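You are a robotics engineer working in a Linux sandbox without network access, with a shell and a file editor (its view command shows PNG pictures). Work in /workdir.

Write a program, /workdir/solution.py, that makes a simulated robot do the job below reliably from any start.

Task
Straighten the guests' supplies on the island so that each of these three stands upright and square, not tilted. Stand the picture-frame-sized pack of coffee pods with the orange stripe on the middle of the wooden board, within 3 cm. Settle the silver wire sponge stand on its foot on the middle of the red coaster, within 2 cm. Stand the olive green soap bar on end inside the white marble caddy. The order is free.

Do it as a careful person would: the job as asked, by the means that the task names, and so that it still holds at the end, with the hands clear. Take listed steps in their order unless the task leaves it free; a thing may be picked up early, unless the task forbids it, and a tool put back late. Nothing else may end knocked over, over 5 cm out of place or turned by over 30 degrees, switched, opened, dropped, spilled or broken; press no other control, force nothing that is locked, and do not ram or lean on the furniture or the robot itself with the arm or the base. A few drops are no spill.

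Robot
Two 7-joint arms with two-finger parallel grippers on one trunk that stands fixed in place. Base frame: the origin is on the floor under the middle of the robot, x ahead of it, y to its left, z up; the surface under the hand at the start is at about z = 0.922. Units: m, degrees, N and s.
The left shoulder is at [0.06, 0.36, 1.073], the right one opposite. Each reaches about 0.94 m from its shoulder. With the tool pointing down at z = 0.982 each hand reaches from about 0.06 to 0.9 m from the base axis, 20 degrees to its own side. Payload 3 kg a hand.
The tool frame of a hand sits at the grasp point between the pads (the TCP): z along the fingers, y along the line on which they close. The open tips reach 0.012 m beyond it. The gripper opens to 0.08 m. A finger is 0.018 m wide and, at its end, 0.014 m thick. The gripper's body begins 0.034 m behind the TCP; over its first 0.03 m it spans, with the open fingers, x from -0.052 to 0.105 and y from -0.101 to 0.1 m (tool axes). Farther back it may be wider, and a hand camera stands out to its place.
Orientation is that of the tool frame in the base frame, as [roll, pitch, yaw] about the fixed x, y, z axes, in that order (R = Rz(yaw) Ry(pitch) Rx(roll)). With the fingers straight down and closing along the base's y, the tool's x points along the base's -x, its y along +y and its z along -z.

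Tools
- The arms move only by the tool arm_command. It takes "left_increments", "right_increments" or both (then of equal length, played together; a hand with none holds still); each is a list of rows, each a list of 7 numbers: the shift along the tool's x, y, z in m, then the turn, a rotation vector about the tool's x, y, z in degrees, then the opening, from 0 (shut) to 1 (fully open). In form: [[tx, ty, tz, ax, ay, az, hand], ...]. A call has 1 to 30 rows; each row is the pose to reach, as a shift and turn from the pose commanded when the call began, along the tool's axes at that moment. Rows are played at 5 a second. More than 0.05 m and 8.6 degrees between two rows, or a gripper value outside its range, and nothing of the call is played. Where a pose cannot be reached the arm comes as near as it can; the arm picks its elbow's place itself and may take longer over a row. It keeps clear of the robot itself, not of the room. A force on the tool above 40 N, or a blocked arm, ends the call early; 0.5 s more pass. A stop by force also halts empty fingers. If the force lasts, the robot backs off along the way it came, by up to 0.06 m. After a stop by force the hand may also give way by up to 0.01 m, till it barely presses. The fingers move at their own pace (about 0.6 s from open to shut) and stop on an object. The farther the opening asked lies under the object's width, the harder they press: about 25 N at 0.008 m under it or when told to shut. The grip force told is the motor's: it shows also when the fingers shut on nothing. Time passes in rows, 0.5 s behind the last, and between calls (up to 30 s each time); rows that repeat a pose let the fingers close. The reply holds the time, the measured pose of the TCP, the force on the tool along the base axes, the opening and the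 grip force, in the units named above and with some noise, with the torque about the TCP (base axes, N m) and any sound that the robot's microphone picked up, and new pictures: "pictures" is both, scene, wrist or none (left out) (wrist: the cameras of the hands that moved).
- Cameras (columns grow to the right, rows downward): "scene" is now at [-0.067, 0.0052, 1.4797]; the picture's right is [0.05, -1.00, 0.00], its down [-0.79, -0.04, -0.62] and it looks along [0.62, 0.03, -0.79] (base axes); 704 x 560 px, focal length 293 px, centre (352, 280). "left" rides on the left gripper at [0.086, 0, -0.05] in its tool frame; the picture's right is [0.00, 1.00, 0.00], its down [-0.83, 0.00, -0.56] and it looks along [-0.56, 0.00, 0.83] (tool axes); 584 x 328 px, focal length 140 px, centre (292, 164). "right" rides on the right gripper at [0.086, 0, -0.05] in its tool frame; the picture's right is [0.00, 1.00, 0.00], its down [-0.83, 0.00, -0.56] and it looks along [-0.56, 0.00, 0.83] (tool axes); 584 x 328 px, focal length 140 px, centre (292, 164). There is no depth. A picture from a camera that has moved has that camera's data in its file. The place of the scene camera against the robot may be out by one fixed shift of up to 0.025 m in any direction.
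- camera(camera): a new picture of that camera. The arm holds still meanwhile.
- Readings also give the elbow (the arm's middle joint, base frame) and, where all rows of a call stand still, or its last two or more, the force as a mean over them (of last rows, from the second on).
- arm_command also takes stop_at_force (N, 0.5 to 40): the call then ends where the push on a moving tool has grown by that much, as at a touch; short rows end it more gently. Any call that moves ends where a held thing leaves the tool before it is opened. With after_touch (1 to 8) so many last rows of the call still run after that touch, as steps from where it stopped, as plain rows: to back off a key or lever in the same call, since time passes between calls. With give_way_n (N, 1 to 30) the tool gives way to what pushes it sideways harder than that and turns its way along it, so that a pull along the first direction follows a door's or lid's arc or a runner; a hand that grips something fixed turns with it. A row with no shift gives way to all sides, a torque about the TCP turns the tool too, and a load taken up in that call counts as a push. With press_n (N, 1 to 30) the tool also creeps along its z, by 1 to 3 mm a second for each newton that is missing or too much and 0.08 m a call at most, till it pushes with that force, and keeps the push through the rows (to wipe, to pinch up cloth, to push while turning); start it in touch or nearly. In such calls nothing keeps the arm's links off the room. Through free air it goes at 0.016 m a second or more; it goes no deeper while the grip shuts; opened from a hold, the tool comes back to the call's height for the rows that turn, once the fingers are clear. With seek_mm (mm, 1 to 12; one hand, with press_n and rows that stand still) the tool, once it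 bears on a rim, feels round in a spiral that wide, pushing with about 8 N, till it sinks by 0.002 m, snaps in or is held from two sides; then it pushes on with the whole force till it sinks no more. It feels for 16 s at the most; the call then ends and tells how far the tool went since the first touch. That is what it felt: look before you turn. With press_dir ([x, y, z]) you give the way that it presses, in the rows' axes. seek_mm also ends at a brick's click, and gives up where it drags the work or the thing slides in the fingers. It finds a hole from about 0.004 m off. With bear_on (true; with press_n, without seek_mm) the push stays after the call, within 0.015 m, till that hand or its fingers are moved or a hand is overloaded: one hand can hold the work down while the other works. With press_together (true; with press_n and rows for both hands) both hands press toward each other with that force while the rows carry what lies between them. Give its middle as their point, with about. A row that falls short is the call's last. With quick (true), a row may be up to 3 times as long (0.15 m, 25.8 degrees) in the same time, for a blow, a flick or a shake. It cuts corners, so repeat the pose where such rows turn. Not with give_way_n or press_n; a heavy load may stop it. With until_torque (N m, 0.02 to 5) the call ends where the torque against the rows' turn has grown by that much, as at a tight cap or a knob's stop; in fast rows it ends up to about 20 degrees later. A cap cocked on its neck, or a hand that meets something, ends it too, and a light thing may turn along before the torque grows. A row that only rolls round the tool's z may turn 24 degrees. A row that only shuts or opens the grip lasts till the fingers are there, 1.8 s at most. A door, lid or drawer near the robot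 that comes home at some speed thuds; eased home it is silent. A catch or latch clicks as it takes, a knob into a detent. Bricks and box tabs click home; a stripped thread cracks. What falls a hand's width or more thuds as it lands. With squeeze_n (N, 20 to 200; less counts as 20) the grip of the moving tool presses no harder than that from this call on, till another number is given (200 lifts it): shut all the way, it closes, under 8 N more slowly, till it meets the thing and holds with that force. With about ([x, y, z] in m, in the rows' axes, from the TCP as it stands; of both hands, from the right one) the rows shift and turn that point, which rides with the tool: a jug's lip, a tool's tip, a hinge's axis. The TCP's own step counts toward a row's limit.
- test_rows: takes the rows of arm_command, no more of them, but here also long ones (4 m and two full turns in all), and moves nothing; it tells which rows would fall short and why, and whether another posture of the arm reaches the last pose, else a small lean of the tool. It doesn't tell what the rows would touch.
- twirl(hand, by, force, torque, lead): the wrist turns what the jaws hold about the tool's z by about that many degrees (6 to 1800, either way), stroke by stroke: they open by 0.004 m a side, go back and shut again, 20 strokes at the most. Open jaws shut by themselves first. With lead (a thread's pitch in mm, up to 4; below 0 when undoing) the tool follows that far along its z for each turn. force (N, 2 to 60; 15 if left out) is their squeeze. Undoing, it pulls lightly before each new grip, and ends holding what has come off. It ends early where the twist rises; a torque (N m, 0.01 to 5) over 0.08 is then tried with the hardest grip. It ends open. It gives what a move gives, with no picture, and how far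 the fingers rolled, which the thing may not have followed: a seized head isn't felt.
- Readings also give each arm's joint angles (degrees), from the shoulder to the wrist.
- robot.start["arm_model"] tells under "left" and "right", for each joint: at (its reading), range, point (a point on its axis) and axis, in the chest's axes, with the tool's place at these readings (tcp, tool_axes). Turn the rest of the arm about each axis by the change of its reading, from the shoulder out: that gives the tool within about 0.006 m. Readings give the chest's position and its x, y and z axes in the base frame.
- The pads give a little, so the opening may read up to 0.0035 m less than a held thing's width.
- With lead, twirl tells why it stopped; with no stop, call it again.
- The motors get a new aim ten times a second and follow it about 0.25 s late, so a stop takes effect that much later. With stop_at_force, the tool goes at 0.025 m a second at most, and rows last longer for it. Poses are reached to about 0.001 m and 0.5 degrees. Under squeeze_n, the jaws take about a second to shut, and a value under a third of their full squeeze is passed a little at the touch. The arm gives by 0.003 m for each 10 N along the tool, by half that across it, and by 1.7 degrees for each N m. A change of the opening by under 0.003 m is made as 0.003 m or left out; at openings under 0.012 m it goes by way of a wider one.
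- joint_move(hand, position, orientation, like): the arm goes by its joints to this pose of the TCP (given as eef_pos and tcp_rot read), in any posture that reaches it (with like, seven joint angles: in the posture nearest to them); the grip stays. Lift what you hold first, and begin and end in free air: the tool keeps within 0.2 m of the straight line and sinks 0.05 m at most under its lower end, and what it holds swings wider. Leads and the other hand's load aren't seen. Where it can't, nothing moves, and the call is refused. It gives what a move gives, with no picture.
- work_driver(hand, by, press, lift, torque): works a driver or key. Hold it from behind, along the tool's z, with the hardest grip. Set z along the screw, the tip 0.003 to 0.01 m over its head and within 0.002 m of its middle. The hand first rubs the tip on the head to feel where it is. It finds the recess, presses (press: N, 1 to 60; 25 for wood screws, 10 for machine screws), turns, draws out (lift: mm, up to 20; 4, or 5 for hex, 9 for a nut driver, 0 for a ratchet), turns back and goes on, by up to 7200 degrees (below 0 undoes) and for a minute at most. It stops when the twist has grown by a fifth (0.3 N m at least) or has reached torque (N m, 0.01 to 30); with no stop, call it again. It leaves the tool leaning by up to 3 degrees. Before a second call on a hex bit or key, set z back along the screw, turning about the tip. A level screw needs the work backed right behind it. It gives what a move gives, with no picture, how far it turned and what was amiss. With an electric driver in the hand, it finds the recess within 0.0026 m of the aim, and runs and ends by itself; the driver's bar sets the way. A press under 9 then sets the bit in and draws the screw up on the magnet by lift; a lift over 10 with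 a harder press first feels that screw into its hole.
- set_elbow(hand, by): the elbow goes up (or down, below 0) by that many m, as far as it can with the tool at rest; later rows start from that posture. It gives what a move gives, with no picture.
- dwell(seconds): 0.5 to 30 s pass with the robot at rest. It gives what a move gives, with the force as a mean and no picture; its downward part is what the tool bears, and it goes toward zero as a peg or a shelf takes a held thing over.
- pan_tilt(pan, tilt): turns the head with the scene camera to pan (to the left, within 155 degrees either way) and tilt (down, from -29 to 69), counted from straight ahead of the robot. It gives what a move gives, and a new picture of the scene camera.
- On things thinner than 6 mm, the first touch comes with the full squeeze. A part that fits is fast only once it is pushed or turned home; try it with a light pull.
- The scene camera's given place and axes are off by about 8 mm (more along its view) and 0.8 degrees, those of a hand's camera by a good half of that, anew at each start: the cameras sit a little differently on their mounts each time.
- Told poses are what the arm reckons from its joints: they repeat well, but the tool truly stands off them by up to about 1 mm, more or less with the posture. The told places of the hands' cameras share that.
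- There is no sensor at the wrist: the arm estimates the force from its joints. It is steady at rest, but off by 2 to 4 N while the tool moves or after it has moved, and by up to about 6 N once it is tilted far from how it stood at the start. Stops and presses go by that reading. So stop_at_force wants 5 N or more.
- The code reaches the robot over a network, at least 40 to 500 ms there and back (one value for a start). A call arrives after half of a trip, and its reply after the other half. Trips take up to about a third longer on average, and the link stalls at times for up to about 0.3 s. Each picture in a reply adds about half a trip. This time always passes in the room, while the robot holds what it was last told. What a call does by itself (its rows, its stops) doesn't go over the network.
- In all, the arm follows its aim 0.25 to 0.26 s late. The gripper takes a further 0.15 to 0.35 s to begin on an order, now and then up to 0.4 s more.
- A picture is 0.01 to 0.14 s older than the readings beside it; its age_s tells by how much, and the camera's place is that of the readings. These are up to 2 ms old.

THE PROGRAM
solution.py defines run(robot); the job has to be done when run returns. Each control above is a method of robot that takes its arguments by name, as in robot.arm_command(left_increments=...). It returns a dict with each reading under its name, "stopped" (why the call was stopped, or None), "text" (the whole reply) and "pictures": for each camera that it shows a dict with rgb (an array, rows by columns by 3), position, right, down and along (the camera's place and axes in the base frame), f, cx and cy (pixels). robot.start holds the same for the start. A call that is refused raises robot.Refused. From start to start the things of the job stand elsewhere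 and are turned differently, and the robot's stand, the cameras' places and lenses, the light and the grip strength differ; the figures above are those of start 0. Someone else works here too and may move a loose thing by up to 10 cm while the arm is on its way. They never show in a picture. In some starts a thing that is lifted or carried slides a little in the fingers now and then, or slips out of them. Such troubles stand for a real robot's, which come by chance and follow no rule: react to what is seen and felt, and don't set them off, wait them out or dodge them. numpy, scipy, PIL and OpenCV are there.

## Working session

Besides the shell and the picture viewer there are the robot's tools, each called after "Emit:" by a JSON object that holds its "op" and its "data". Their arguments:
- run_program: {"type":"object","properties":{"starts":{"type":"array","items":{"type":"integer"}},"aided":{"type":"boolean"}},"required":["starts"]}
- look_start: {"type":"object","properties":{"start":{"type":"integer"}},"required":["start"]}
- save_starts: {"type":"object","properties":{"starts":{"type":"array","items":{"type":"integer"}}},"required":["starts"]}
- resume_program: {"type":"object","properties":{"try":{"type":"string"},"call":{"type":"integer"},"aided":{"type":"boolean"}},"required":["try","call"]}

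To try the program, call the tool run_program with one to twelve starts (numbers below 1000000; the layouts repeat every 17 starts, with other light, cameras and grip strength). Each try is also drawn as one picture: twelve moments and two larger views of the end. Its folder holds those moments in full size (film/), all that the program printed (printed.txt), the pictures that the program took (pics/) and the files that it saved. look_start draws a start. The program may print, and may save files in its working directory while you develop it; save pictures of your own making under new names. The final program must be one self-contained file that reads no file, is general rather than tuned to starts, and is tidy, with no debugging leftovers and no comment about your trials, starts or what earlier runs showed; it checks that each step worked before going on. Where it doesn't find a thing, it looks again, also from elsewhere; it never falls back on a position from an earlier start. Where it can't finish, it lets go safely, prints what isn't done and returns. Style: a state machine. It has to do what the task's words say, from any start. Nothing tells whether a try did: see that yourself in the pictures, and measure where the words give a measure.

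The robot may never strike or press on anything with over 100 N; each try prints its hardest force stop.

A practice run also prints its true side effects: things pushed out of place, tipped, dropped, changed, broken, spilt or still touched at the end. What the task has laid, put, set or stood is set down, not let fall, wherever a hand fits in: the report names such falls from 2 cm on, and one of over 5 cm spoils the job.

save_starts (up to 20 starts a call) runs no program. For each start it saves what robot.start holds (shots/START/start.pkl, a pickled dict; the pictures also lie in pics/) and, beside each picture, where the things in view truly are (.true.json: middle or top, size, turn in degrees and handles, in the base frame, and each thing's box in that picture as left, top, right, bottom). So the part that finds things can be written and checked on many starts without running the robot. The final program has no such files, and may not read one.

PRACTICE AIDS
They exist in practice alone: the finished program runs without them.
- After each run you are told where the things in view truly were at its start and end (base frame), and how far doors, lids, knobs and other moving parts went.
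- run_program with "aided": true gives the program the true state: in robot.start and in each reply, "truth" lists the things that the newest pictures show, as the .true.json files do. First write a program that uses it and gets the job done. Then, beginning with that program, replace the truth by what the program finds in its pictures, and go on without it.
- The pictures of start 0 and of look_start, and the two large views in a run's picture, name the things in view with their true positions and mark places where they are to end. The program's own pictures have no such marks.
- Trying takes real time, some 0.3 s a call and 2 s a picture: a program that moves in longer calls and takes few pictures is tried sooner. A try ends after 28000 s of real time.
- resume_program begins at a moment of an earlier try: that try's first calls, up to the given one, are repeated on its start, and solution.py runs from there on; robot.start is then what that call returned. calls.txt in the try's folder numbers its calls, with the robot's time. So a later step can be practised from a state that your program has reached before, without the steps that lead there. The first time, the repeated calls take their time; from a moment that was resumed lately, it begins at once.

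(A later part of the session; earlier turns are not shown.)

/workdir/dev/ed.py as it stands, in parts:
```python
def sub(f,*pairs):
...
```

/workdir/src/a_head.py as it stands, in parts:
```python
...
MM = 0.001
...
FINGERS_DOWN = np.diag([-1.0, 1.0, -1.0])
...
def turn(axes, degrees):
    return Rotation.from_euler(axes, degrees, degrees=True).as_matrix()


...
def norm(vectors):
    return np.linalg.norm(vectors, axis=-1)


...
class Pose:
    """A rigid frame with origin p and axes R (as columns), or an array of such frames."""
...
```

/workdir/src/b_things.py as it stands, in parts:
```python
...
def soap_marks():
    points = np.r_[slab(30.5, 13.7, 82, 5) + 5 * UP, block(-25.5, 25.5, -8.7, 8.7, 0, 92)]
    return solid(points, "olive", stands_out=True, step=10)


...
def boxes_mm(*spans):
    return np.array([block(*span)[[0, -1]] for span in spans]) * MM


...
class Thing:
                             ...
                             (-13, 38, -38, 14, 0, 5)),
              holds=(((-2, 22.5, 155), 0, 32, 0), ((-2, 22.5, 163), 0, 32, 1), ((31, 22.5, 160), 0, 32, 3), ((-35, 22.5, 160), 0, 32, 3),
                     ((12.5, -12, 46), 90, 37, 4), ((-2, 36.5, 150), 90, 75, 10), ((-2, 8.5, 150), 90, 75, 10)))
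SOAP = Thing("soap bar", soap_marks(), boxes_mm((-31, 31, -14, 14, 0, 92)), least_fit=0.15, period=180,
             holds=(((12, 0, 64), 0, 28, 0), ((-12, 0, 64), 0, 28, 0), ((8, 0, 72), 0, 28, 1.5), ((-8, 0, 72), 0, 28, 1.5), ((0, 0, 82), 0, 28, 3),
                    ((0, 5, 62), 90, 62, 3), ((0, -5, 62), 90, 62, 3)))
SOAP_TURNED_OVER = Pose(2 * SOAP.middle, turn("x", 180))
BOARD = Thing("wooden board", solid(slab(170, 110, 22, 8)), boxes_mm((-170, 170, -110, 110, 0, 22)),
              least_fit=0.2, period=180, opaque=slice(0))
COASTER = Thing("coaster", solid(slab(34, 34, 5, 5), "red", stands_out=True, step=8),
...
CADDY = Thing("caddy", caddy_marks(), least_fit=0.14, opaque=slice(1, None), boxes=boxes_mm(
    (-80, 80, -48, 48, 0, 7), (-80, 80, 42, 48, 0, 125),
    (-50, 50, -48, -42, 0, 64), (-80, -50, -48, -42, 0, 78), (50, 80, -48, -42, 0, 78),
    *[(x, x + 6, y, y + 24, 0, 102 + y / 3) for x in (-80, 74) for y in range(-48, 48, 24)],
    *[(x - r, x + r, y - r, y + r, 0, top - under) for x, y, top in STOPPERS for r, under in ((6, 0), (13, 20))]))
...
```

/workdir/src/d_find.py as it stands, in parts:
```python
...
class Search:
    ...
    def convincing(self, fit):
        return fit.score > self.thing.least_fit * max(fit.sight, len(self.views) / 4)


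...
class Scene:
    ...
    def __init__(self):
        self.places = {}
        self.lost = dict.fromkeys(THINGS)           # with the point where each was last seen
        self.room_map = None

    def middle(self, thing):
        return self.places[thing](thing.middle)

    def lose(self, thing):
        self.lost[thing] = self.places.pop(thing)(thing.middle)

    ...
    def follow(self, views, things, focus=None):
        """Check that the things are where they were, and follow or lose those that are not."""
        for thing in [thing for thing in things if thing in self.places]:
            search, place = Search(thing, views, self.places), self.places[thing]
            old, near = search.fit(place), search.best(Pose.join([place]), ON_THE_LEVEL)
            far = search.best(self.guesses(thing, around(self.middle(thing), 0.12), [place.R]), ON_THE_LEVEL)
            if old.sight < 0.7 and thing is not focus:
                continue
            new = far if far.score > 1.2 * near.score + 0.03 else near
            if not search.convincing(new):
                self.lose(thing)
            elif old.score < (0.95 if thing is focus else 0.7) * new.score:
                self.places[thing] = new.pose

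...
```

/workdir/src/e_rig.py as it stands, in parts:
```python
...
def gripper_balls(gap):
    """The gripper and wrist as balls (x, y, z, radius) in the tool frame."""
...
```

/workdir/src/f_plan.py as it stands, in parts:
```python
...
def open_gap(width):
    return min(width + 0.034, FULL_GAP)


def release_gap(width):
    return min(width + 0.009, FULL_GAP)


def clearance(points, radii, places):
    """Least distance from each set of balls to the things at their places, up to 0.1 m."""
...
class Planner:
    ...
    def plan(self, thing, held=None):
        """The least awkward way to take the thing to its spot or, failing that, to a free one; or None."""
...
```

```bash
cd /workdir && cat src/e_rig.py src/f_plan.py
```

```text
# ------------------------------------------------------------------------------ the robot

def gripper_balls(gap):
    """The gripper and wrist as balls (x, y, z, radius) in the tool frame."""
    half = gap / MM / 2
    finger = [(x, half + 7, z, 6.5) for x in (-4, 4) for z in (6, -3)]
    finger += [(0, half + 13, -14, 9), (0, half + 17, -28, 11), (0, 90, -48, 12)]
    balls = [(x, side * y, z, radius) for x, y, z, radius in finger for side in (-1, 1)]
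    balls += [(0, y, z, 21) for y in range(-80, 81, 20) for z in (-57, -88)]
    balls += [(-37, 0, -64, 19), (90, 0, -64, 20), (65, 0, -78, 10), (45, 0, -86, 10),
              (0, -60, -132, 30), (0, 0, -140, 47), (0, 0, -180, 47)]
    return np.array(balls) * MM


class Arm:
    """Kinematics of one arm, for arrays of postures or poses."""

    LINK_RADIUS = 0.062

    def __init__(self, model, chest):
        self.at = np.array(model["at"])
        self.limits = np.array(model["range"])
        self.points = chest(model["point"])
        self.axes = unit(np.array(model["axis"]) @ chest.R.T)
        self.tool = chest @ Pose(model["tcp"], np.array(model["tool_axes"]).T)
        self.sense = np.sign(self.axes[0, 2])

    def forward(self, angles):
        """Tool poses, and the points and axes of the joints."""
        link, points, axes = Pose(), [], []
        for point, axis, change in zip(self.points, self.axes, np.radians(angles - self.at).T):
            R = from_rotvec(np.multiply.outer(change, axis))
            link = link @ Pose(point - R @ point, R)
            points.append(link(point))
            axes.append(link.R @ axis)
        return link @ self.tool, np.stack(points, -2), np.stack(axes, -2)

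    def bearing(self, poses):
        reach = poses(-0.2 * UP) - self.points[0]
        return np.degrees(np.arctan2(reach[..., 1], reach[..., 0]))

    def solve(self, poses):
        """Elbow-up joint angles for the poses, and how many degrees each stays off the limits."""
        angles = np.tile([0.0, -10, 0, 115, 0, 80, 0], (len(poses), 1))
        bearing, middle = self.bearing(poses), self.limits[6].mean()
        angles[:, 0] = self.sense * bearing
        angles[:, 6] = self.sense * (bearing - (poses @ Pose(R=FINGERS_DOWN)).yaw)
        ease = np.array([1, 1, 0.15, 1, 1, 1, 1])
        for _ in range(16):
            tool, points, axes = self.forward(angles)
            twist = Rotation.from_matrix(poses.R @ tool.R.swapaxes(1, 2)).as_rotvec()
            error = np.hstack([poses.p - tool.p, 0.3 * twist])
            J = np.dstack([np.cross(axes, tool.p[:, None] - points), 0.3 * axes]) * ease[:, None]
            step = J @ np.linalg.solve(J.swapaxes(1, 2) @ J + 4e-4 * np.eye(6), error[..., None])
            angles += np.clip(np.degrees(step[..., 0]) * ease, -20, 20)
            angles[:, 3] = np.maximum(angles[:, 3], 30)
        angles[:, 6] = middle + wrap(angles[:, 6] - middle)
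        room = np.minimum(angles - self.limits[:, 0], self.limits[:, 1] - angles)
        room[:, 3] = np.minimum(2 * room[:, 3], angles[:, 3] - 42)   # a stretched elbow hangs low
        room[:, 6] -= 5
        return angles, np.where(norm(error) < 0.002, room.min(1), -90.0)

    def links(self, angles):
        """Middles of balls that cover the arm from the shoulder to the wrist."""
        tool, points, axes = self.forward(angles)
        shoulder, _, upper, elbow, wrist = np.moveaxis(points, -2, 0)[:5]
        forearm, across = self.sense * axes[..., 4, :], self.sense * axes[..., 5, :]
        balls = [shoulder + part * (upper - shoulder) for part in (0, 0.3, 0.6, 0.9)] + [elbow]
        balls += [wrist - back * forearm + aside * across for back, aside in
                  ((0.35, 0), (0.28, 0), (0.21, 0.01), (0.14, 0.05), (0.07, 0.075), (0, 0.07), (0, 0))]
        return np.stack(balls + [tool(-back * UP) for back in (0.18, 0.24)], -2)

    def headings(self, poses):
        """The poses' headings, counted on through the range of the last joint."""
        rough = self.bearing(poses) - self.sense * self.solve(poses)[0][:, 6]
        return rough + wrap((poses @ Pose(R=FINGERS_DOWN)).yaw - rough)

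    def sweep(self, start, end, parts):
        """Tool axes on the way between two poses, going the way round that the wrist allows."""
        first, last = self.headings(Pose.join([start, end]))
        if start.angle_to(end) < 30:
            last = first + wrap(last - first)
        leans = [Rotation.from_matrix(turn("z", -heading) @ pose.R @ FINGERS_DOWN).as_rotvec()
                 @ turn("z", heading).T for heading, pose in ((first, start), (last, end))]
        lean = from_rotvec(leans[0] + np.multiply.outer(parts, leans[1] - leans[0]))
        return lean @ turn("z", (first + parts * (last - first))[:, None]) @ FINGERS_DOWN


def paced(path, step, degrees, share=(0, 1)):
    """Rows along a share of a path, easing in and out, none longer than the given steps."""
    spans = np.maximum(norm(np.diff(path.p, axis=0)) / step, path[:-1].angle_to(path[1:]) / degrees)
    along = np.r_[0, np.cumsum(spans + 1e-6)]
    first, last = np.multiply(share, along[-1])
    count = int(np.ceil(last - first)) + 2
    speed = np.minimum(np.minimum(np.arange(count), np.arange(count)[::-1]) + 1, 3)
    index = np.interp(first + np.cumsum(speed) / speed.sum() * (last - first), along, np.arange(len(path)))
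    low = np.minimum(index.astype(int), len(path) - 2)
    change, part = path[low].inverse() @ path[low + 1], (index - low)[:, None]
    return path[low] @ Pose(change.p * part,
                            from_rotvec(Rotation.from_matrix(change.R).as_rotvec() * part))


class Rig:
    """The robot's controls, in terms of poses in the base frame."""

    def __init__(self, robot):
        self.robot, self.reading = robot, robot.start
        chest = Pose(robot.start["chest position"], np.array(robot.start["chest axes"]).T)
        self.arms = {hand: Arm(robot.start["arm_model"][hand], chest) for hand in HANDS}
        self.asked_gap = {hand: self.gap(hand) for hand in HANDS}
        self.mounts = {camera: Pose() for camera in CAMERAS}

    def pose(self, hand):
        return Pose(self.reading[f"{hand}_eef_pos"], turn("xyz", self.reading[f"{hand}_tcp_rot"]))

    def gap(self, hand):
        return self.reading[f"{hand}_opening"]

    def rows(self, hand, poses):
        steps = self.pose(hand).inverse() @ poses
        turns = Rotation.from_matrix(steps.R).as_rotvec(degrees=True)
        opening = np.full(len(poses), np.clip(self.asked_gap[hand] / FULL_GAP, 0, 1))
        return {f"{hand}_increments": np.column_stack([steps.p, turns, opening]).tolist()}

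    def is_at(self, hand, pose):
        return norm(self.pose(hand).p - pose.p) < 0.008 and self.pose(hand).angle_to(pose) < 3

    def play(self, paths, step, degrees=7.0, **options):
        """Follow a path of close poses with one hand or with both; True if the hands arrived."""
        calls = max(len(paced(path, step, degrees)) for path in paths.values()) // 26 + 1
        for call in range(calls):
            legs = {hand: paced(path, step, degrees, (call / calls, (call + 1) / calls))
                    for hand, path in paths.items()}
            index, rows = np.arange(max(map(len, legs.values())) + 1), {}
            for hand, leg in legs.items():
                rows |= self.rows(hand, leg[np.minimum(index, len(leg) - 1)])
            self.reading = self.robot.arm_command(**rows, **options)
            if self.reading["stopped"] or not all(self.is_at(hand, leg[-1]) for hand, leg in legs.items()):
                return False
        return True

    def line(self, hand, *targets):
        """Close poses on straight lines from where the hand is through the targets."""
        stops, parts = [self.pose(hand), *targets], np.linspace(0, 1, 13)
        return Pose.join(Pose(a.p + np.outer(parts, b.p - a.p), self.arms[hand].sweep(a, b, parts))
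                         for a, b in zip(stops, stops[1:]))

    def move(self, hand, *targets, step=0.015, **options):
        return self.play({hand: self.line(hand, *targets)}, step, **options)

    def travel(self, **targets):
        """Take empty hands over the top of everything to their targets; True if they arrived."""
        for hand in targets:
            if self.pose(hand).p[2] < TRAVEL_Z - 0.01:
                self.move(hand, self.pose(hand).at_least(TRAVEL_Z), step=0.035)
        if any(self.pose(hand).p[2] < TRAVEL_Z - 0.05 for hand in targets):
            return False
        return self.play({hand: self.line(hand, target.at_least(TRAVEL_Z))
                          for hand, target in targets.items()}, 0.04)

    def unwind(self, hand):
        """Bring a raised arm back to its plain elbow-up posture."""
        pose = self.pose(hand).at_least(TRAVEL_Z + 0.05)
        plain = self.arms[hand].solve(Pose.join([pose]))[0][0]
        if abs(plain - self.reading[f"{hand}_joint angles"]).max() > 45 and self.move(hand, pose, step=0.035):
            with contextlib.suppress(self.robot.Refused):
                self.reading = self.robot.joint_move(hand=hand, position=pose.p.tolist(), like=plain.tolist(),
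                                                     orientation=self.reading[f"{hand}_tcp_rot"])

    def set_gap(self, hand, gap, **options):
        self.asked_gap[hand] = gap
        self.reading = self.robot.arm_command(**self.rows(hand, Pose.join([self.pose(hand)] * 3)), **options)

    def body(self, camera):
        """Balls that cover what this camera may see of the robot."""
        balls = []
        for hand, arm in self.arms.items():
            links = arm.links(np.array(self.reading[f"{hand}_joint angles"]))
            gripper = gripper_balls(self.gap(hand))
            if hand == camera:
                links, gripper = links[:8], gripper[gripper[:, 2] > -0.04]
            balls += [(*arm.points[1], 0.1)] + [(*middle, arm.LINK_RADIUS) for middle in links]
            balls += list(np.column_stack([self.pose(hand)(gripper[:, :3]), gripper[:, 3] + 0.003]))
        return balls

    def look(self, cameras=CAMERAS):
        return [View(camera, self.robot.camera(camera=camera)["pictures"][camera], self)
                for camera in cameras]


# ------------------------------------------------------------------------------ planning

CARRY_HEIGHT = 0.03              # of a carried thing over the bare top
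CLUTTER_HEIGHT = 0.035           # of the towels and other low things on the top
CARRY_MARGIN = 0.018             # between the carried thing, or the gripper, and any other thing
STAND_OFF = 0.06                 # the hand comes in and goes out along its fingers for this far


@dataclass
class Plan:
    thing: Thing
    hand: str
    grasp: Pose                  # the tool in the thing's frame
    width: float                 # of the thing between the pads
    start: Pose                  # of the thing
    goal: Pose
    final: bool                  # False for a stop on the bare top, to take a new grip
    cost: float


def open_gap(width):
    return min(width + 0.034, FULL_GAP)


def release_gap(width):
    return min(width + 0.009, FULL_GAP)


def clearance(points, radii, places):
    """Least distance from each set of balls to the things at their places, up to 0.1 m."""
    distance = np.full(points.shape[:-1], 0.1 + np.max(radii))
    for thing, place in places.items():
        local = (points - place.p) @ place.R
        near = (abs(local - thing.middle) < thing.corners.max(0) - thing.middle + distance[..., None]).all(-1)
        distance[near] = np.minimum(distance[near], box_distance(local[near], thing.boxes))
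    return (distance - radii).min(-1)


def posture_cost(arm, tools, gap, others):
    """How awkward each tool pose is; infinite if it is out of reach or hits something."""
    cost = np.full(len(tools), np.inf)
    balls = gripper_balls(gap)
    middles = tools(balls[:, :3])
    lowest = (middles[..., 2] - balls[:, 3]).min(-1)
    off_trunk = np.min([(norm((middles - arm.points[0] * (1, side, 1))[..., :2]) - balls[:, 3]).min(-1) - keep
                        for side, keep in ((1, 0.1), (-1, 0.16))], 0)        # its own shoulder and the other
    index = np.flatnonzero((tools.tilt > 114) & (lowest > TABLE_Z + 0.001) & (off_trunk > 0))
    way_in = (tools, tools.backed(STAND_OFF / 2), tools.backed(STAND_OFF), tools.backed(STAND_OFF).raised(0.05))
    free = np.min([clearance(poses[index](balls[:, :3]), balls[:, 3], others) for poses in way_in], 0)
    index, free = index[free > 0.001], free[free > 0.001]
    if len(index):
        angles, room = arm.solve(tools[index])
        room = np.minimum(room, arm.solve(tools[index].backed(STAND_OFF).at_least(TRAVEL_Z))[1] + 5)
        links = arm.links(angles)[:, 4:]
        arm_free = np.minimum(clearance(links, 0, others), links[..., 2].min(-1) - TABLE_Z) - arm.LINK_RADIUS
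        cost[index] = np.where((room > 4) & (arm_free > 0.01),
                               6 * ramp(free, 0.025, 0) ** 2 + 3 * ramp(room, 35, 0) ** 2
                               + 3 * ramp(arm_free, 0.035, 0) + (180 - tools[index].tilt) / 40, np.inf)
    return cost + 3 * ramp(off_trunk, 0.1, 0) ** 2


def grasps(thing):
    """For each hold of the thing: its width, its cost, and the tool poses that leave the thing untouched."""
    for point, heading, width, cost in thing.holds:
        angles = grid([heading, heading + 180], [0, -10, 10, -20, 20, -30, 30, -40, 40, -50, 50, -60, 60])
        poses = Pose(np.array(point) * MM, turn("ZY", angles) @ FINGERS_DOWN)
        balls = gripper_balls(open_gap(width * MM))
        yield width * MM, cost, poses[clearance(poses(balls[:, :3]), balls[:, 3], {thing: Pose()}) > 0.002]


class Planner:
    """Chooses hand, grip, goal and route for a thing."""

    def __init__(self, rig, scene):
        self.rig, self.scene = rig, scene
        self.failures = []                           # hands and tool poses that did not work out

    def others(self, *things):
        return {other: place for other, place in self.scene.places.items() if other not in things}

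    def final_goals(self, thing):
        """The poses in which the thing stands square at its spot."""
        support, spot = TASKS[thing]
        quarters = turn("z", np.arange(0, 360, 90)[:, None])
        goals = self.scene.places[support] @ Pose(spot, quarters) @ Pose(-np.array(thing.base))
        if thing is SOAP:
            return goals[1::2]                       # beside the stoppers it fits only crosswise
        if thing is PACK:
            return goals[goals.R[:, 0, 1] > 0.3]     # its front stays toward the robot
        return goals

    def stopovers(self, thing):
        """Upright poses for the thing on free spots of the top nearby."""
        middle = self.scene.middle(thing)
        spots = around(middle, 0.3, 0.05)
        free = np.minimum(self.scene.room(spots), clearance(spots[:, None], 0, self.others(thing)))
        spots = spots[free > norm(thing.corners[:, :2]).max() + 0.02]
        spots = spots[np.argsort(norm(spots - middle) + norm(spots - MIDDLE_OF_WORK))[:6]]
        return Pose.join([Pose(spots[:, None], turn("z", np.arange(0, 360, 30)[:, None]))])

    def awkwardness(self, hand, tools, gap, thing):
        cost = posture_cost(self.rig.arms[hand], tools, gap, self.others(thing))
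        failed = sum((norm(tools.p - pose.p) < 0.02) & (tools.angle_to(pose) < 25)
                     for its_hand, pose in self.failures if its_hand == hand)
        return np.where(failed < 3, cost + 4 * failed, np.inf)

    def options(self, thing, start, goals, final, held):
        """The best plan for each hand and hold."""
        free = clearance(goals(thing.skin), 0, self.others(thing, TASKS[thing][0]))
        goal_cost = np.where(free > 0.004, 4 * ramp(free, 0.04, 0) ** 2, np.inf) + goals.angle_to(start) / 200
        choices = ([(held.hand, (held.width, 0, Pose.join([held.grasp])))] if held
                   else itertools.product(HANDS, grasps(thing)))
        for hand, (width, extra, poses) in choices:
            pick = np.zeros(1) if held else extra + self.awkwardness(hand, start @ poses, open_gap(width), thing)
            a, b = grid(np.flatnonzero(np.isfinite(pick)), np.flatnonzero(np.isfinite(goal_cost))).T
            cost = pick[a] + goal_cost[b] + self.awkwardness(hand, goals[b] @ poses[a], release_gap(width), thing)
            if np.isfinite(cost).any():
                k = cost.argmin()
                yield Plan(thing, hand, poses[a[k]], width, start, goals[b[k]], final, cost[k])

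    def plan(self, thing, held=None):
        """The least awkward way to take the thing to its spot or, failing that, to a free one; or None."""
        place = self.scene.places[thing]
        starts = [place, place @ SOAP_TURNED_OVER] if thing is SOAP and not held else [place]
        for final in (True, False) if TASKS[thing][0] in self.scene.places else (False,):
            goals = self.final_goals(thing) if final else self.stopovers(thing)
            plans = [plan for start in starts for plan in self.options(thing, start, goals, final, held)]
            for plan in sorted(plans, key=lambda plan: plan.cost):
                if (route := self.route(plan)) is not None:
                    lift = route.p[:, 2].max() - (plan.goal @ plan.grasp).p[2]
                    return replace(plan, cost=plan.cost + 60 * lift + 30 * (not final))
        return None

    def route(self, plan):
        """Tool poses that take the thing over its goal, round other things rather than over them."""
        thing, arm, others = plan.thing, self.rig.arms[plan.hand], self.others(plan.thing)
        tool, parts = plan.start @ plan.grasp, np.linspace(0, 1, 33)
        ends = np.array([plan.start(thing.middle), plan.goal(thing.middle)]) * (1, 1, 0)
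        legs = [0 * X]
        if norm(ends[1] - ends[0]) > 0.08:
            legs += list(0.13 * turn("z", plan.goal.yaw + np.arange(0, 360, 60)[:, None]) @ X)
        routes = []
        for span in ((0, 0.8), (0.3, 0.6)):
            axes = arm.sweep(tool, plan.goal @ plan.grasp, ramp(parts, *span)) @ plan.grasp.R.T
            for first, last in itertools.product(legs, legs):
                middles = divide([ends[0], ends[0] + first, ends[1] + last, ends[1]], len(parts) - 1)
                for _ in range(3):
                    middles[1:-1] = (middles[:-2] + middles[1:-1] + middles[2:]) / 3
                routes.append(self.lifted(plan, Pose(middles - axes @ thing.middle, axes), others))
        for _, path in sorted(routes, key=lambda route: route[0])[:30]:
            angles, room = arm.solve(path)
            if room.min() > 0 and clearance(arm.links(angles), arm.LINK_RADIUS, others).min() > 0.005:
                return Pose.join([tool, path])
        return None

    def lifted(self, plan, track, others):
        """The cost of carrying the thing along a track, and the tool's path just high enough for it."""
        thing, balls = plan.thing, gripper_balls(plan.width)
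        track = track.raised(TABLE_Z - track(thing.corners)[..., 2].min(-1))
        points = np.hstack([track(thing.skin) - 0.015 * UP, track(plan.grasp(balls[:, :3]))])
        radii = np.r_[np.zeros(len(thing.skin)), balls[:, 3]]
        steps = norm(np.diff(track.p[:, :2], axis=0)) + track[:-1].angle_to(track[1:]) / 1000
        along = np.r_[0, np.cumsum(steps)]
        margin = np.minimum(CARRY_MARGIN, 0.005 + 0.15 * np.minimum(along, along[-1] - along))
        room = self.scene.room(track(thing.corners)).min(-1)
        height = np.where(room > 0, CARRY_HEIGHT, CLUTTER_HEIGHT + CARRY_MARGIN)
        blocked = np.arange(len(track))
        while len(blocked):
            lack = margin[blocked] - clearance(points[blocked] + height[blocked, None, None] * UP, radii, others)
            blocked = blocked[lack > 0]
            height[blocked] += lack[lack > 0] + 0.004
        height = (height - 1.5 * np.maximum(abs(along[:, None] - along) - 0.015, 0)).max(1)
        cost = steps @ (1 + 20 * height + 4 * ramp(room, 0.05, 0))[1:] + 15 * height.max()
        return cost, track.raised(height) @ plan.grasp
```

```bash
cd /workdir && cat src/g_job.py; cat dev/trace.py dev/build.sh dev/ed.py dev/h.py dev/t11.py
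```

```text
# ------------------------------------------------------------------------------ the job

TOUR = (((0.30, 0.27, 1.20, -10, 15), (0.30, -0.15, 1.24, 10, 15)),       # viewpoints, left and right
        ((0.56, 0.26, 1.26, -150, 0), (0.56, -0.16, 1.21, 150, 0)),
        ((0.42, 0.40, 1.27, -80, -5), (0.42, -0.32, 1.27, 80, -5)))
PRIORITY = {PACK: 3, SOAP: 9, STAND: 0}
MOST_APPROACHES = 9
MOST_SEARCHES = 3
MOST_AIMS = 8
MOST_STEPS = 250


class State(Enum):
    SURVEY = auto()
    SEEK = auto()
    CHOOSE = auto()
    APPROACH = auto()
    GRASP = auto()
    CARRY = auto()
    AIM = auto()
    SET_DOWN = auto()
    RELEASE = auto()
    RECOVER = auto()
    REVIEW = auto()
    FINISH = auto()
    DONE = auto()


class Job:
    """The state machine.  Each state is the method of that name, which returns the next state."""

    def __init__(self, robot):
        self.robot, self.rig, self.scene = robot, Rig(robot), Scene()
        self.planner = Planner(self.rig, self.scene)
        self.plan = self.route = None
        self.gripping = self.reviewed = False
        self.placed = set()                          # things that the hand has set down at their spots
        self.approaches, self.searches, self.aims = Counter(), Counter(), 0

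    def run(self):
        state = State.SURVEY
        for step in itertools.count():
            if step == MOST_STEPS:
                state = State.FINISH
            try:
                state = getattr(self, state.name.lower())()
            except self.robot.Refused as refusal:
                print(f"{state.name}: refused: {refusal}")
                state = State.FINISH if state is not State.FINISH else State.DONE
            if state is State.DONE:
                return

    # -------------------------------------------------------------------------- states

    def survey(self):
        """Look from all round, true up the cameras and find the things."""
        self.rig.reading = self.robot.pan_tilt(pan=4, tilt=48)
        views = self.rig.look() + self.tour()
        calibrate(views, self.rig.mounts)
        for thing in THINGS:
            self.scene.find(thing, views, WHOLE_TOP, fallen=False)
        self.scene.chart(views)
        return State.CHOOSE

    def seek(self):
        """Look for a lost thing: first closely where it was last seen, then all over from new places."""
        thing = self.to_seek()[0]
        last_seen, earlier = self.scene.lost[thing], self.searches[thing]
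        if last_seen is not None and not earlier:
            views, spots = self.circle(last_seen), around(last_seen, 0.2)
        else:
            views, spots = self.tour(shift=(0.08 * (-1) ** earlier, 0, 0.03 * earlier)), WHOLE_TOP
        self.scene.follow(views, THINGS)
        self.scene.find(thing, views, spots, fallen=thing in TASKS)
        self.searches[thing] = earlier + 1 if thing in self.scene.lost else 0
        return State.CHOOSE

    def choose(self):
        """Take on the thing that is easiest to move now."""
        if self.to_seek():
            return State.SEEK
        plans = [self.planner.plan(thing) for thing, (support, _) in TASKS.items()
                 if {thing, support} <= set(self.scene.places) and not self.is_done(thing)
                 and self.approaches[thing] < MOST_APPROACHES]
        self.plan = min(filter(None, plans), key=lambda plan: plan.cost - PRIORITY[plan.thing], default=None)
        if self.plan:
            return State.APPROACH
        return State.FINISH if self.reviewed else State.REVIEW

    def approach(self):
        """Bring the open hand to the thing, checking on the way that nothing has been moved."""
        plan, rig = self.plan, self.rig
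        self.approaches[plan.thing] += 1
        self.reviewed = False
        self.scene.places[plan.thing] = plan.start
        self.make_way()
        rig.unwind(plan.hand)
        rig.asked_gap[plan.hand] = open_gap(plan.width)
        if not rig.travel(**{plan.hand: self.grip_pose().backed(STAND_OFF)}):
            return self.back_off(self.grip_pose())
        for stand_off, step in ((STAND_OFF, 0.025), (0, 0.005)):
            if self.sees_change():
                return State.CHOOSE
            guard = {} if stand_off else {"stop_at_force": 7}
            if not rig.move(plan.hand, self.grip_pose().backed(STAND_OFF), self.grip_pose().backed(stand_off),
                            step=step, **guard):
                return self.back_off(self.grip_pose())
        return State.GRASP

    def grasp(self):
        """Shut the jaws and check that the thing is between them."""
        plan, rig = self.plan, self.rig
        tool = rig.pose(plan.hand)
        plan.start = tool @ plan.grasp.inverse()
        self.route = self.planner.route(plan)
        if self.route is None:
            return self.back_off(tool)
        if self.sees_change([plan.thing]):
            return State.RECOVER
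        self.placed.discard(plan.thing)
        rig.set_gap(plan.hand, 0, squeeze_n=plan.thing.squeeze)
        self.gripping, self.aims = True, 0
        return State.CARRY if self.holds() else self.back_off(tool)

    def carry(self):
        """Follow the route; on a long one, stop a little short to look at the goal."""
        plan, route = self.plan, self.route
        to_go = norm((route.p - route.p[-1])[:, :2])
        if to_go[0] > 0.13:
            route = route[:np.flatnonzero(to_go > 0.07)[-1] + 1]
        arrived = self.rig.play({plan.hand: route}, step=0.018, degrees=5)
        if not self.holds():
            return State.RECOVER
        if not arrived:
            self.planner.failures.append((plan.hand, plan.goal @ plan.grasp))
        return State.AIM

    def aim(self):
        """See how the thing sits in the hand and where its goal is now."""
        plan, scene, tool = self.plan, self.scene, self.rig.pose(self.plan.hand)
        thing, support = plan.thing, TASKS[plan.thing][0]
        self.aims += 1
        views = self.rig.look()
        scene.follow_in_hand(views, thing, tool)
        scene.follow(views, [support], focus=support)
        plan.grasp = scene.places[thing].inverse() @ tool
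        self.plan = self.planner.plan(thing, held=plan) if self.aims < MOST_AIMS else None
        if self.plan is None:
            self.plan = plan
            return State.FINISH
        self.route = self.planner.route(self.plan)
        self.rig.set_gap(plan.hand, 0)
        if not self.holds():
            return State.RECOVER
        return State.SET_DOWN if norm((self.route.p[-1] - tool.p)[:2]) < 0.015 else State.CARRY

    def set_down(self):
        """Lower the thing until it is felt to stand."""
        plan, rig = self.plan, self.rig
        above, goal = rig.pose(plan.hand), plan.goal @ plan.grasp
        if rig.move(plan.hand, goal.at_least(above.p[2]), goal.raised(0.008), step=0.005, stop_at_force=7):
            rig.move(plan.hand, goal.raised(-0.015), step=0.001, stop_at_force=5)
        if not self.holds():
            return State.RECOVER
        if rig.reading["stopped"] and rig.pose(plan.hand).p[2] < goal.p[2] + 0.02:
            return State.RELEASE
        self.planner.failures.append((plan.hand, goal))
        rig.move(plan.hand, rig.pose(plan.hand).at_least(above.p[2]))
        return State.AIM if self.holds() else State.RECOVER

    def release(self):
        """Let go, draw back and see that the thing stays as it was put."""
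        self.let_go()
        self.scene.places[self.plan.thing] = self.plan.goal
        self.scene.follow(self.rig.look(), THINGS, focus=self.plan.thing)
        if self.plan.final:
            self.placed.add(self.plan.thing)
        return State.CHOOSE

    def recover(self):
        """The thing is not in the hand as it should be: draw back, and find out how it lies."""
        self.let_go()
        if self.plan.thing in self.scene.places:
            self.scene.lose(self.plan.thing)
        return State.CHOOSE

    def review(self):
        """With the hands clear, look at everything once more from all round."""
        views = self.tour()
        for thing in [thing for thing in THINGS if thing in self.scene.places]:
            self.scene.lose(thing)
            self.scene.find(thing, views, around(self.scene.lost[thing], 0.12), fallen=thing in TASKS)
        self.reviewed = True
        return State.CHOOSE

    def finish(self):
        """Put down whatever is still held, and say what is not done."""
        if self.gripping:
            hand = self.plan.hand
            drop = self.scene.places[self.plan.thing](self.plan.thing.corners)[:, 2].min() - TABLE_Z
            self.rig.move(hand, self.rig.pose(hand).raised(-drop - 0.01), step=0.002, stop_at_force=6)
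            self.let_go()
        for thing, (support, _) in TASKS.items():
            if not self.is_done(thing):
                print(f"Not done: the {thing.name} does not stand at its place ({support.name}).")
        return State.DONE

    # -------------------------------------------------------------------------- steps and checks

    def to_seek(self):
        return [thing for thing in self.scene.lost if self.searches[thing] < MOST_SEARCHES]

    def is_done(self, thing):
        (support, spot), places = TASKS[thing], self.scene.places
        if thing not in self.placed or thing not in places or support not in places:
            return False
        pose = places[support].inverse() @ places[thing]
        offset = pose(thing.base) - spot
        return pose.tilt < 4 and abs(offset[2]) < 0.006 and norm(offset[:2]) < (0.007 if thing is STAND else 0.02)

    def grip_pose(self):
        return self.scene.places[self.plan.thing] @ self.plan.grasp

    def holds(self):
        """Whether the thing is between the jaws; its place goes along with the hand."""
        plan, rig = self.plan, self.rig
        self.scene.places[plan.thing] = rig.pose(plan.hand) @ plan.grasp.inverse()
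        return ("left the tool" not in (rig.reading["stopped"] or "")
                and max(plan.width - 0.006, plan.width / 2) < rig.gap(plan.hand) < plan.width + 0.005)

    def sees_change(self, things=THINGS):
        """Look again; True if a thing is no longer about where the plan has it."""
        before = dict(self.scene.places)
        self.scene.follow(self.rig.look(), things, focus=self.plan.thing)
        after = self.scene.places
        return any(thing not in after or norm(after[thing](thing.corners) - place(thing.corners)).max() > 0.012
                   for thing, place in before.items())

    def back_off(self, tool):
        self.planner.failures.append((self.plan.hand, tool))
        return State.RECOVER

    def let_go(self):
        plan, rig = self.plan, self.rig
        if self.gripping:
            rig.set_gap(plan.hand, release_gap(max(plan.width, rig.gap(plan.hand))))
            self.gripping = False
        rig.move(plan.hand, rig.pose(plan.hand).backed(STAND_OFF))
        rig.asked_gap[plan.hand] = FULL_GAP

    def make_way(self):
        """Send the idle hand aside, where its camera sees the work."""
        idle, side = ("right", -1) if self.plan.hand == "left" else ("left", 1)
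        ends = np.array([self.plan.start.p, self.plan.goal.p])
        y = side * np.clip((side * ends[:, 1]).max() + 0.36, 0.35, 0.7)
        self.rig.travel(**{idle: looking_at(ends.mean(0), 0.45, y)})

    def tour(self, shift=(0, 0, 0)):
        """Views of the whole top."""
        return self.views_from([[Pose(shift) @ tool_pose(*place) for place in stop] for stop in TOUR])

    def circle(self, point):
        """Views from all round one point."""
        x, y = np.clip(point[:2], (0.33, -0.3), (0.55, 0.35))
        return self.views_from([(looking_at(point, x + ahead, y + 0.19), looking_at(point, x - ahead, y - 0.19))
                                for ahead in (0.13, 0, -0.13)])

    def views_from(self, stops):
        views = []
        for left, right in stops:
            if not self.rig.travel(left=left, right=right):
                self.rig.travel(left=left)
                self.rig.travel(right=right)
            views += self.rig.look(HANDS)
        return views + self.rig.look(["scene"])


def run(robot):
    Job(robot).run()


import pickle, time, traceback
LOG=[]; TRUTH={}; TAG=['survey']
NAMES={'pack of refillable pods':PACK,'wire sponge stand':STAND,'olive soap bar':SOAP,'wooden board':BOARD,'silicone coaster':COASTER,'marble caddy':CADDY}
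def log(*a): print(*a,file=open('log.txt','a'))
def _look(self,cameras=CAMERAS):
    out=[]
    for c in cameras:
        r=self.robot.camera(camera=c)
        for t in r.get('truth',[]):
            if t['name'] in NAMES: TRUTH[NAMES[t['name']].name]=t
        LOG.append(dict(camera=c,pic=r['pictures'][c],reading={k:v for k,v in self.reading.items() if k not in('pictures','truth')},tag=TAG[0],places={t.name:(p.p,p.R) for t,p in JOB.scene.places.items()}))
        out.append(View(c,r['pictures'][c],self))
    for l in LOG[-len(cameras):]: l['truth']=dict(TRUTH); l['group']=len(LOG)
    return out
Rig.look=_look
_play=Rig.play
def play(self,*a,**k):
    ok=_play(self,*a,**k)
    if not ok: log('   play:',(self.reading['stopped'] or '')[:90],[x[:170] for x in self.reading['text'].split('\n') if 'reach' in x or 'sound' in x.lower()])
    return ok
Rig.play=play
def fmt(t,p): return '%s(%.0f %.0f %.0f y%.0f t%.0f)'%(t.name[:4],*(p(t.middle)*1e3),p.yaw,p.tilt)
TRAIL=[]
def traced(name):
    f=getattr(Job,name)
    def g(self):
        TAG[0]=name; b=dict(self.scene.places); t0=time.process_time(); n=f(self); P=self.scene.places; p=self.plan
        ch=[fmt(t,P[t])+(' true%s y%s t%s'%(TRUTH[t.name]['centre'],TRUTH[t.name]['yaw'],TRUTH[t.name]['tilt']) if t.name in TRUTH else '') for t in P if b.get(t) is not P[t]]
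        log('%5.0f %s>%s v%d cpu%.1f'%(self.rig.reading['time_s'],name,n.name,len(LOG),time.process_time()-t0),*ch,*['LOST '+t.name for t in self.scene.lost],
            '%s %s w%.0f lean%.0f cost%.1f final%d %s'%(p.thing.name,p.hand,p.width*1e3,180-p.grasp.tilt,p.cost,p.final,fmt(p.thing,p.goal)) if p and name in('choose','aim') else '', 'gap%.1f'%(1e3*self.rig.gap(p.hand)) if p and self.gripping else '')
        if name=='choose' and n.name=='APPROACH': TRAIL.append(' '+p.thing.name[:2]+'~'*(not p.final))
        if n.name=='RECOVER': TRAIL.append('!'+name[:3])
        if name=='approach' and n.name=='CHOOSE': TRAIL.append('M')
        if name=='seek': TRAIL.append('?'+''.join('%s%.0f'%(t.name[:2],P[t].tilt) for t in P if t not in b))
        return n
    setattr(Job,name,g)
for s in State:
    if s.name!='DONE': traced(s.name.lower())
def run(robot):
    global JOB
    JOB=Job(robot)
    try: JOB.run()
    except Exception: log(traceback.format_exc()); print(traceback.format_exc()[-400:])
    print(''.join(TRAIL))
    pickle.dump(dict(start={k:v for k,v in robot.start.items() if k!='pictures'},log=LOG,room=JOB.scene.room_map,mounts={k:(m.p,m.R) for k,m in JOB.rig.mounts.items()}),open('log.pkl','wb'))
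cd /workdir; cat src/[a-g]_*.py "$@" > solution.py; python -c "import solution"; wc -l solution.py
def sub(f,*pairs):
    f=f if '/' in f else 'src/'+f
    s=open('/workdir/'+f).read()
    for p in pairs:
        if len(p)==3:
            i=s.index(p[0]); j=s.index(p[1],i) if p[1] else len(s); s=s[:i]+p[2]+s[j:]
        else:
            assert p[0] in s,(f,p[0]); s=s.replace(*p)
    open('/workdir/'+f,'w').write(s)
import pickle,glob,os,sys,time
for f in sorted(glob.glob('/workdir/src/[a-f]_*.py')): exec(compile(open(f).read(),f,'exec'))
np.set_printoptions(suppress=True,linewidth=200)
class FakeRobot: pass
def tpose(t): return Pose([*t['centre'][:2],t['foot_top_z'][0]],turn('z',t['yaw']))
def load(run,recal=False):
    D=pickle.load(open(f'/workdir/runs/{run}/log.pkl','rb')); r=FakeRobot(); r.start=D['start']; rig=Rig(r); V=[]
    for l in D['log']:
        rig.reading=l['reading']; v=View(l['camera'],l['pic'],rig); v.tag=l['tag']; v.group=l['group']; v.reading=l['reading']
        v.raw={t:l['truth'][t.name] for t in THINGS if t.name in l.get('truth',{})}
        v.truth={t:tpose(x) for t,x in v.raw.items() if x['tilt']<3}; V.append(v)
    f=f'/workdir/runs/{run}/mounts.pkl'
    if 'mounts' in D and not recal: rig.mounts.update({k:Pose(*m) for k,m in D['mounts'].items()})
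    elif os.path.exists(f) and not recal: rig.mounts.update({k:Pose(*m) for k,m in pickle.load(open(f,'rb')).items()})
    else:
        t=time.time(); calibrate([v for v in V if v.tag=='survey'],rig.mounts); pickle.dump({k:(m.p,m.R) for k,m in rig.mounts.items()},open(f,'wb'))
        print(run,round(time.time()-t,1),[np.r_[m.p*1e3,Rotation.from_matrix(m.R).as_rotvec(degrees=True)].round(1).tolist() for m in rig.mounts.values()])
    return V,rig
RUNS=sorted(os.path.basename(d) for d in glob.glob('/workdir/runs/005_*'))
def visible(t,pose,v):
    e=np.r_[pose.inverse()(v.pose.p),1]; m=t.marks; a,b=m[:,6:10]@e>0,m[:,10:14]@e>0
    return np.where(a&b,m[:,16],np.where(a^b,m[:,15],0))
def crop(v,t,pose,size=300,others=(),draw=True):
    w=visible(t,pose,v); m=t.marks[(w!=0)&(t.marks[:,14]<0)]
    px,d=v.project(pose(t.corners)); lo,hi=px.min(0),px.max(0); c=(lo+hi)/2; s=size/min(max((hi-lo).max()*1.25,30),400)
    A=np.array([[s,0,size/2-s*c[0]],[0,s,size/2-s*c[1]]],float); im=cv2.warpAffine(v.rgb,A,(size,size),flags=cv2.INTER_CUBIC)
    for P,col in [(pose,(0,255,0)),*[(o,(255,0,255)) for o in others]][:9*draw]:
        m=t.marks[(visible(t,P,v)!=0)&(t.marks[:,14]<0)]
        a=v.project(P(m[:,:3]-.002*m[:,3:6]))[0]*s+A[:,2]; b=v.project(P(m[:,:3]+.002*m[:,3:6]))[0]*s+A[:,2]
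        for p,q in zip(a,b):
            if abs(np.r_[p,q]).max()<3000: cv2.line(im,tuple(np.rint(p).astype(int).tolist()),tuple(np.rint(q).astype(int).tolist()),col,1)
    return im
def sheet(ims,cols,f='/workdir/dev/a.png'):
    ims=list(ims); ims+=[np.zeros_like(ims[0])]*(-len(ims)%cols)
    cv2.imwrite(f,np.vstack([np.hstack(ims[i:i+cols]) for i in range(0,len(ims),cols)])[...,::-1])
exec(open('/workdir/dev/h.py').read())
ims=[]
print({t.name:len(t.rests()) for t in TASKS})
for r in RUNS[int(sys.argv[1])::2]:
    V,rig=load(r); S=V[:10]; sc=Scene(); T=S[9].truth
    for t in THINGS:
        if t in S[0].truth and norm(S[0].truth[t].p-T[t].p)>.003: print('MOVED',t.name,[ (v.truth[t].p).round(3) for v in S[2::2]])
    sc.places=dict(T); sc.chart(S); pl=Planner(rig,sc); out=[]
    im=np.dstack([np.clip(sc.room_map*2000,0,120)+60*(sc.room_map>0)]*3).astype(np.uint8); px=lambda p:np.rint((p[...,1::-1]-TOP[0,0,1::-1])/CELL).astype(np.int32)
    for t,p in T.items(): cv2.polylines(im,[cv2.convexHull(px(p(t.corners)))],True,(255,255,0))
    todo=list(TASKS); t0=time.time()
    while todo:
        ps=[p for p in (pl.plan(t) for t in todo) if p]; p=min(ps,key=lambda p:p.cost-{PACK:3,SOAP:7,STAND:0}[p.thing]); R=pl.route(p); todo.remove(p.thing)
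        out.append(str((p.grasp.p*1e3).round()[::2])+'%.0f '%(180-p.grasp.tilt)+'%s %s c%.1f f%d h%.0f'%(p.thing.name[:4],p.hand,p.cost,p.final,1e3*(R.p[:,2].max()-R.p[0,2]))); sc.places[p.thing]=p.goal
        for q in R.p: cv2.circle(im,px(q).tolist(),2,(min(255,(q[2]-R.p[0,2])*2000),0,255*(p.thing is SOAP)),-1)
    print(r,out,round(time.time()-t0)); ims.append(cv2.resize(im[::-1,::-1],None,fx=.75,fy=.75))
sheet(ims,2,f'dev/m{sys.argv[1]}.png')
```

```bash
cd /workdir && cat > dev/t12.py <<'E'
exec(open('/workdir/dev/h.py').read())
# clearance of the gripper to the caddy as function of hold and lean
for sx in (28,34,40):
  for sy in (0,-4):
    goal=Pose((sx*MM,sy*MM,.007),turn('z',90))
    print('spot',sx,sy)
    for hx,hz in ((0,82),(0,76),(-8,72),(-12,64),(-16,64),(-16,56),(-20,60)):
        row=[]
        for lean in (0,10,20,30,40,50,60):
            best=-9
            for head in (0,180):
              for sg in (1,-1):
                g=Pose(np.array([hx,0,hz])*MM,turn('ZY',[head,sg*lean])@FINGERS_DOWN); T=goal@g
                b=gripper_balls(release_gap(.028)); c=clearance(T(b[:,:3])[None],b[:,3],{CADDY:Pose()})[0]
                b=gripper_balls(open_gap(.028)); c2=clearance(g(b[:,:3])[None],b[:,3],{SOAP:Pose()})[0]
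                if c2>.002: best=max(best,c)
            row.append(round(best*1e3))
        print('  ',hx,hz,row)
E
python dev/t12.py; ls runs | tail -5
```

```text
spot 28 0
   0 82 [5, 5, 5, 3, 3, 0, -2]
   0 76 [3, 3, 2, 0, -2, -3, -9000]
   -8 72 [0, 0, -1, -2, -3, -1, -1]
   -12 64 [-4, -4, -3, -3, -4, -4, -5]
   -16 64 [-4, -4, -3, -3, -4, -4, -5]
   -16 56 [-9000, -9000, -9000, -9000, -9000, -6, -9]
   -20 60 [-4, -4, -4, -4, -5, -4, -8]
spot 28 -4
   0 82 [5, 5, 5, 3, 3, 0, -1]
   0 76 [3, 3, 2, 0, -2, -3, -9000]
   -8 72 [0, 0, -1, -2, -1, 1, -1]
   -12 64 [-4, -4, -3, -3, -4, -4, -5]
   -16 64 [-4, -3, -2, -3, -4, -4, -4]
   -16 56 [-9000, -9000, -9000, -9000, -9000, -8, -12]
   -20 60 [-4, -4, -4, -4, -4, -4, -8]
spot 34 0
   0 82 [0, 0, 1, 2, 1, 0, -1]
   0 76 [-1, 0, 0, 0, -1, -3, -9000]
   -8 72 [-1, -1, -1, -1, -3, -3, -3]
   -12 64 [-4, -5, -5, -6, -4, -6, -7]
   -16 64 [-4, -5, -5, -3, -3, -6, -6]
   -16 56 [-9000, -9000, -9000, -9000, -9000, -6, -9]
   -20 60 [-6, -6, -4, -4, -6, -6, -8]
spot 34 -4
   0 82 [0, 2, 3, 2, 1, 0, 0]
   0 76 [0, 0, 0, 0, -1, -3, -9000]
   -8 72 [-1, -1, -1, -1, -1, -1, -3]
   -12 64 [-4, -5, -5, -3, -3, -6, -7]
   -16 64 [-4, -5, -3, -1, -3, -6, -6]
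   -16 56 [-9000, -9000, -9000, -9000, -9000, -8, -12]
   -20 60 [-6, -4, -2, -4, -6, -6, -8]
spot 40 0
   0 82 [-6, -5, -4, -2, -3, -4, -6]
   0 76 [-7, -6, -6, -6, -7, -6, -9000]
   -8 72 [-7, -7, -6, -7, -7, -6, -6]
   -12 64 [-7, -7, -8, -9, -7, -8, -12]
   -16 64 [-6, -6, -7, -6, -6, -8, -12]
   -16 56 [-9000, -9000, -9000, -9000, -9000, -12, -12]
   -20 60 [-10, -10, -6, -6, -9, -12, -12]
spot 40 -4
   0 82 [-4, -2, 0, -1, -3, -4, -6]
   0 76 [-5, -5, -6, -6, -7, -6, -9000]
   -8 72 [-7, -7, -6, -7, -7, -6, -6]
   -12 64 [-7, -7, -7, -7, -7, -8, -12]
   -16 64 [-6, -6, -6, -6, -6, -8, -12]
   -16 56 [-9000, -9000, -9000, -9000, -9000, -12, -12]
   -20 60 [-10, -6, -6, -6, -9, -12, -11]
005_start33
006_start17
006_start20
006_start21
006_start8
```

View /workdir/start0/pics/000_scene.png

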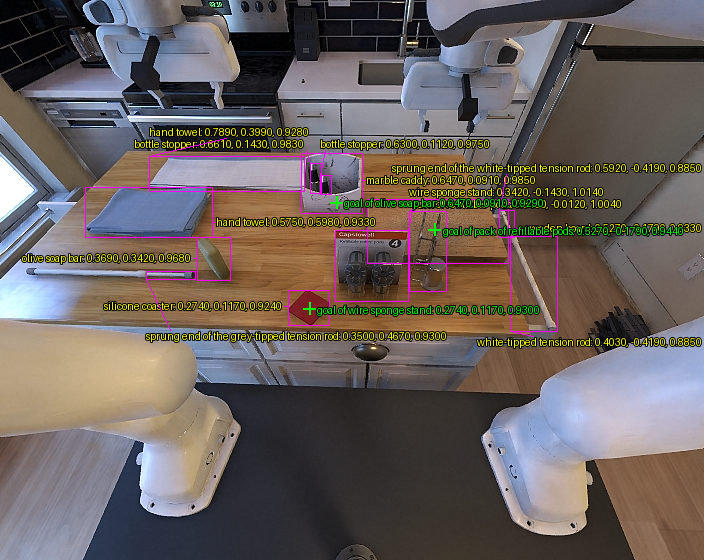

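```bash
cd /workdir && cat > dev/e1.py <<'E'
exec(open('/workdir/dev/ed.py').read())
sub('b_things.py',
('              holds=(((-2, 22.5, 155)','SOAP_TURNED_OVER','''              holds=(((-2, 22.5, 155), 0, 32, 0), ((-2, 22.5, 163), 0, 32, 1), ((31, 22.5, 160), 0, 32, 3),
                     ((-35, 22.5, 160), 0, 32, 3), ((12.5, -12, 46), 90, 37, 4),
                     ((-2, 36.5, 150), 90, 75, 10), ((-2, 8.5, 150), 90, 75, 10)))
SOAP = Thing("soap bar", soap_marks(), boxes_mm((-31, 31, -14, 14, 0, 92)), least_fit=0.15, period=180,
             holds=(((0, 0, 80), 0, 28, 1), ((12, 0, 68), 0, 28, 0), ((-12, 0, 68), 0, 28, 0),
                    ((18, 0, 80), 0, 28, 3), ((-18, 0, 80), 0, 28, 3),
                    ((0, 5, 62), 90, 62, 3), ((0, -5, 62), 90, 62, 3)))
'''))
sub('d_find.py',
('''        self.room_map = None
''','''        self.steady = set()                         # things that were lost to sight but had not moved
        self.room_map = None
'''),
('''            if not search.convincing(new):
                self.lose(thing)
''','''            if not search.convincing(new):
                if thing not in self.steady:
                    self.lose(thing)
'''))
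sub('g_job.py',
('SOAP: 9','SOAP: 11'),
('''        self.searches[thing] = earlier + 1 if thing in self.scene.lost else 0
''','''        self.searches[thing] = earlier + 1 if thing in self.scene.lost else 0
        if thing in self.scene.places and last_seen is not None and norm(self.scene.middle(thing) - last_seen) < 0.008:
            self.scene.steady.add(thing)
'''),
('''        self.placed.discard(plan.thing)
''','''        self.placed.discard(plan.thing)
        self.scene.steady.discard(plan.thing)
'''))
E
python dev/e1.py && sh dev/build.sh dev/trace.py && (python dev/t11.py 0 > dev/o0.txt & python dev/t11.py 1 > dev/o1.txt; wait; cat dev/o0.txt dev/o1.txt)
```

```text
1399 solution.py
{'pack of pods': 6, 'soap bar': 6, 'sponge stand': 11}
005_start17 ['[  0. 136.]10 pack left c2.9 f1 h59', '[ -2. 155.]0 spon left c2.1 f1 h39', '[ 0. 80.]0 soap left c12.4 f1 h110'] 16
005_start19 ['[  0. 136.]0 pack right c2.2 f1 h59', '[ -2. 155.]10 spon right c4.4 f1 h59', '[ 0. 80.]10 soap right c17.0 f1 h141'] 17
005_start21 ['[  0. 136.]0 pack right c6.4 f1 h129', '[ -2. 155.]0 spon left c2.5 f1 h39', '[ 0. 80.]0 soap left c10.8 f1 h100'] 16
005_start26 ['[  0. 136.]0 pack left c3.2 f1 h76', '[ -2. 155.]0 spon left c3.7 f1 h42', '[ 0. 80.]0 soap left c11.6 f1 h110'] 18
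005_start28 ['[  0. 136.]0 pack right c5.8 f1 h118', '[ -2. 155.]0 spon left c3.5 f1 h41', '[ 0. 80.]0 soap left c11.5 f1 h111'] 16
005_start31 ['[  0. 136.]20 pack left c3.7 f1 h59', '[ -2. 155.]0 spon left c2.2 f1 h40', '[ 0. 80.]0 soap left c11.7 f1 h106'] 18
{'pack of pods': 6, 'soap bar': 6, 'sponge stand': 11}
005_start18 ['[  0. 136.]10 pack left c2.8 f1 h59', '[ -2. 155.]0 spon left c2.8 f1 h38', '[ 0. 80.]0 soap left c11.4 f1 h110'] 16
005_start20 ['[  0. 136.]0 pack right c2.3 f1 h59', '[ -2. 155.]10 spon left c3.0 f1 h38', '[ 0. 80.]0 soap left c11.3 f1 h109'] 15
005_start24 ['[  0. 136.]0 pack right c2.2 f1 h59', '[ -2. 155.]0 spon left c2.8 f1 h40', '[ 0. 80.]0 soap left c11.5 f1 h109'] 13
005_start27 ['[  0. 136.]0 pack right c2.4 f1 h59', '[ -2. 155.]0 spon right c2.4 f1 h38', '[ 0. 80.]0 soap left c11.7 f1 h108'] 19
005_start29 ['[  0. 136.]0 pack right c2.4 f1 h59', '[ -2. 155.]0 spon left c2.0 f1 h38', '[ 0. 80.]20 soap left c12.9 f1 h109'] 17
005_start33 ['[ -2. 155.]0 spon left c3.0 f1 h40', '[  0. 136.]0 pack right c2.4 f1 h59', '[ 0. 80.]0 soap left c11.8 f1 h111'] 19
```

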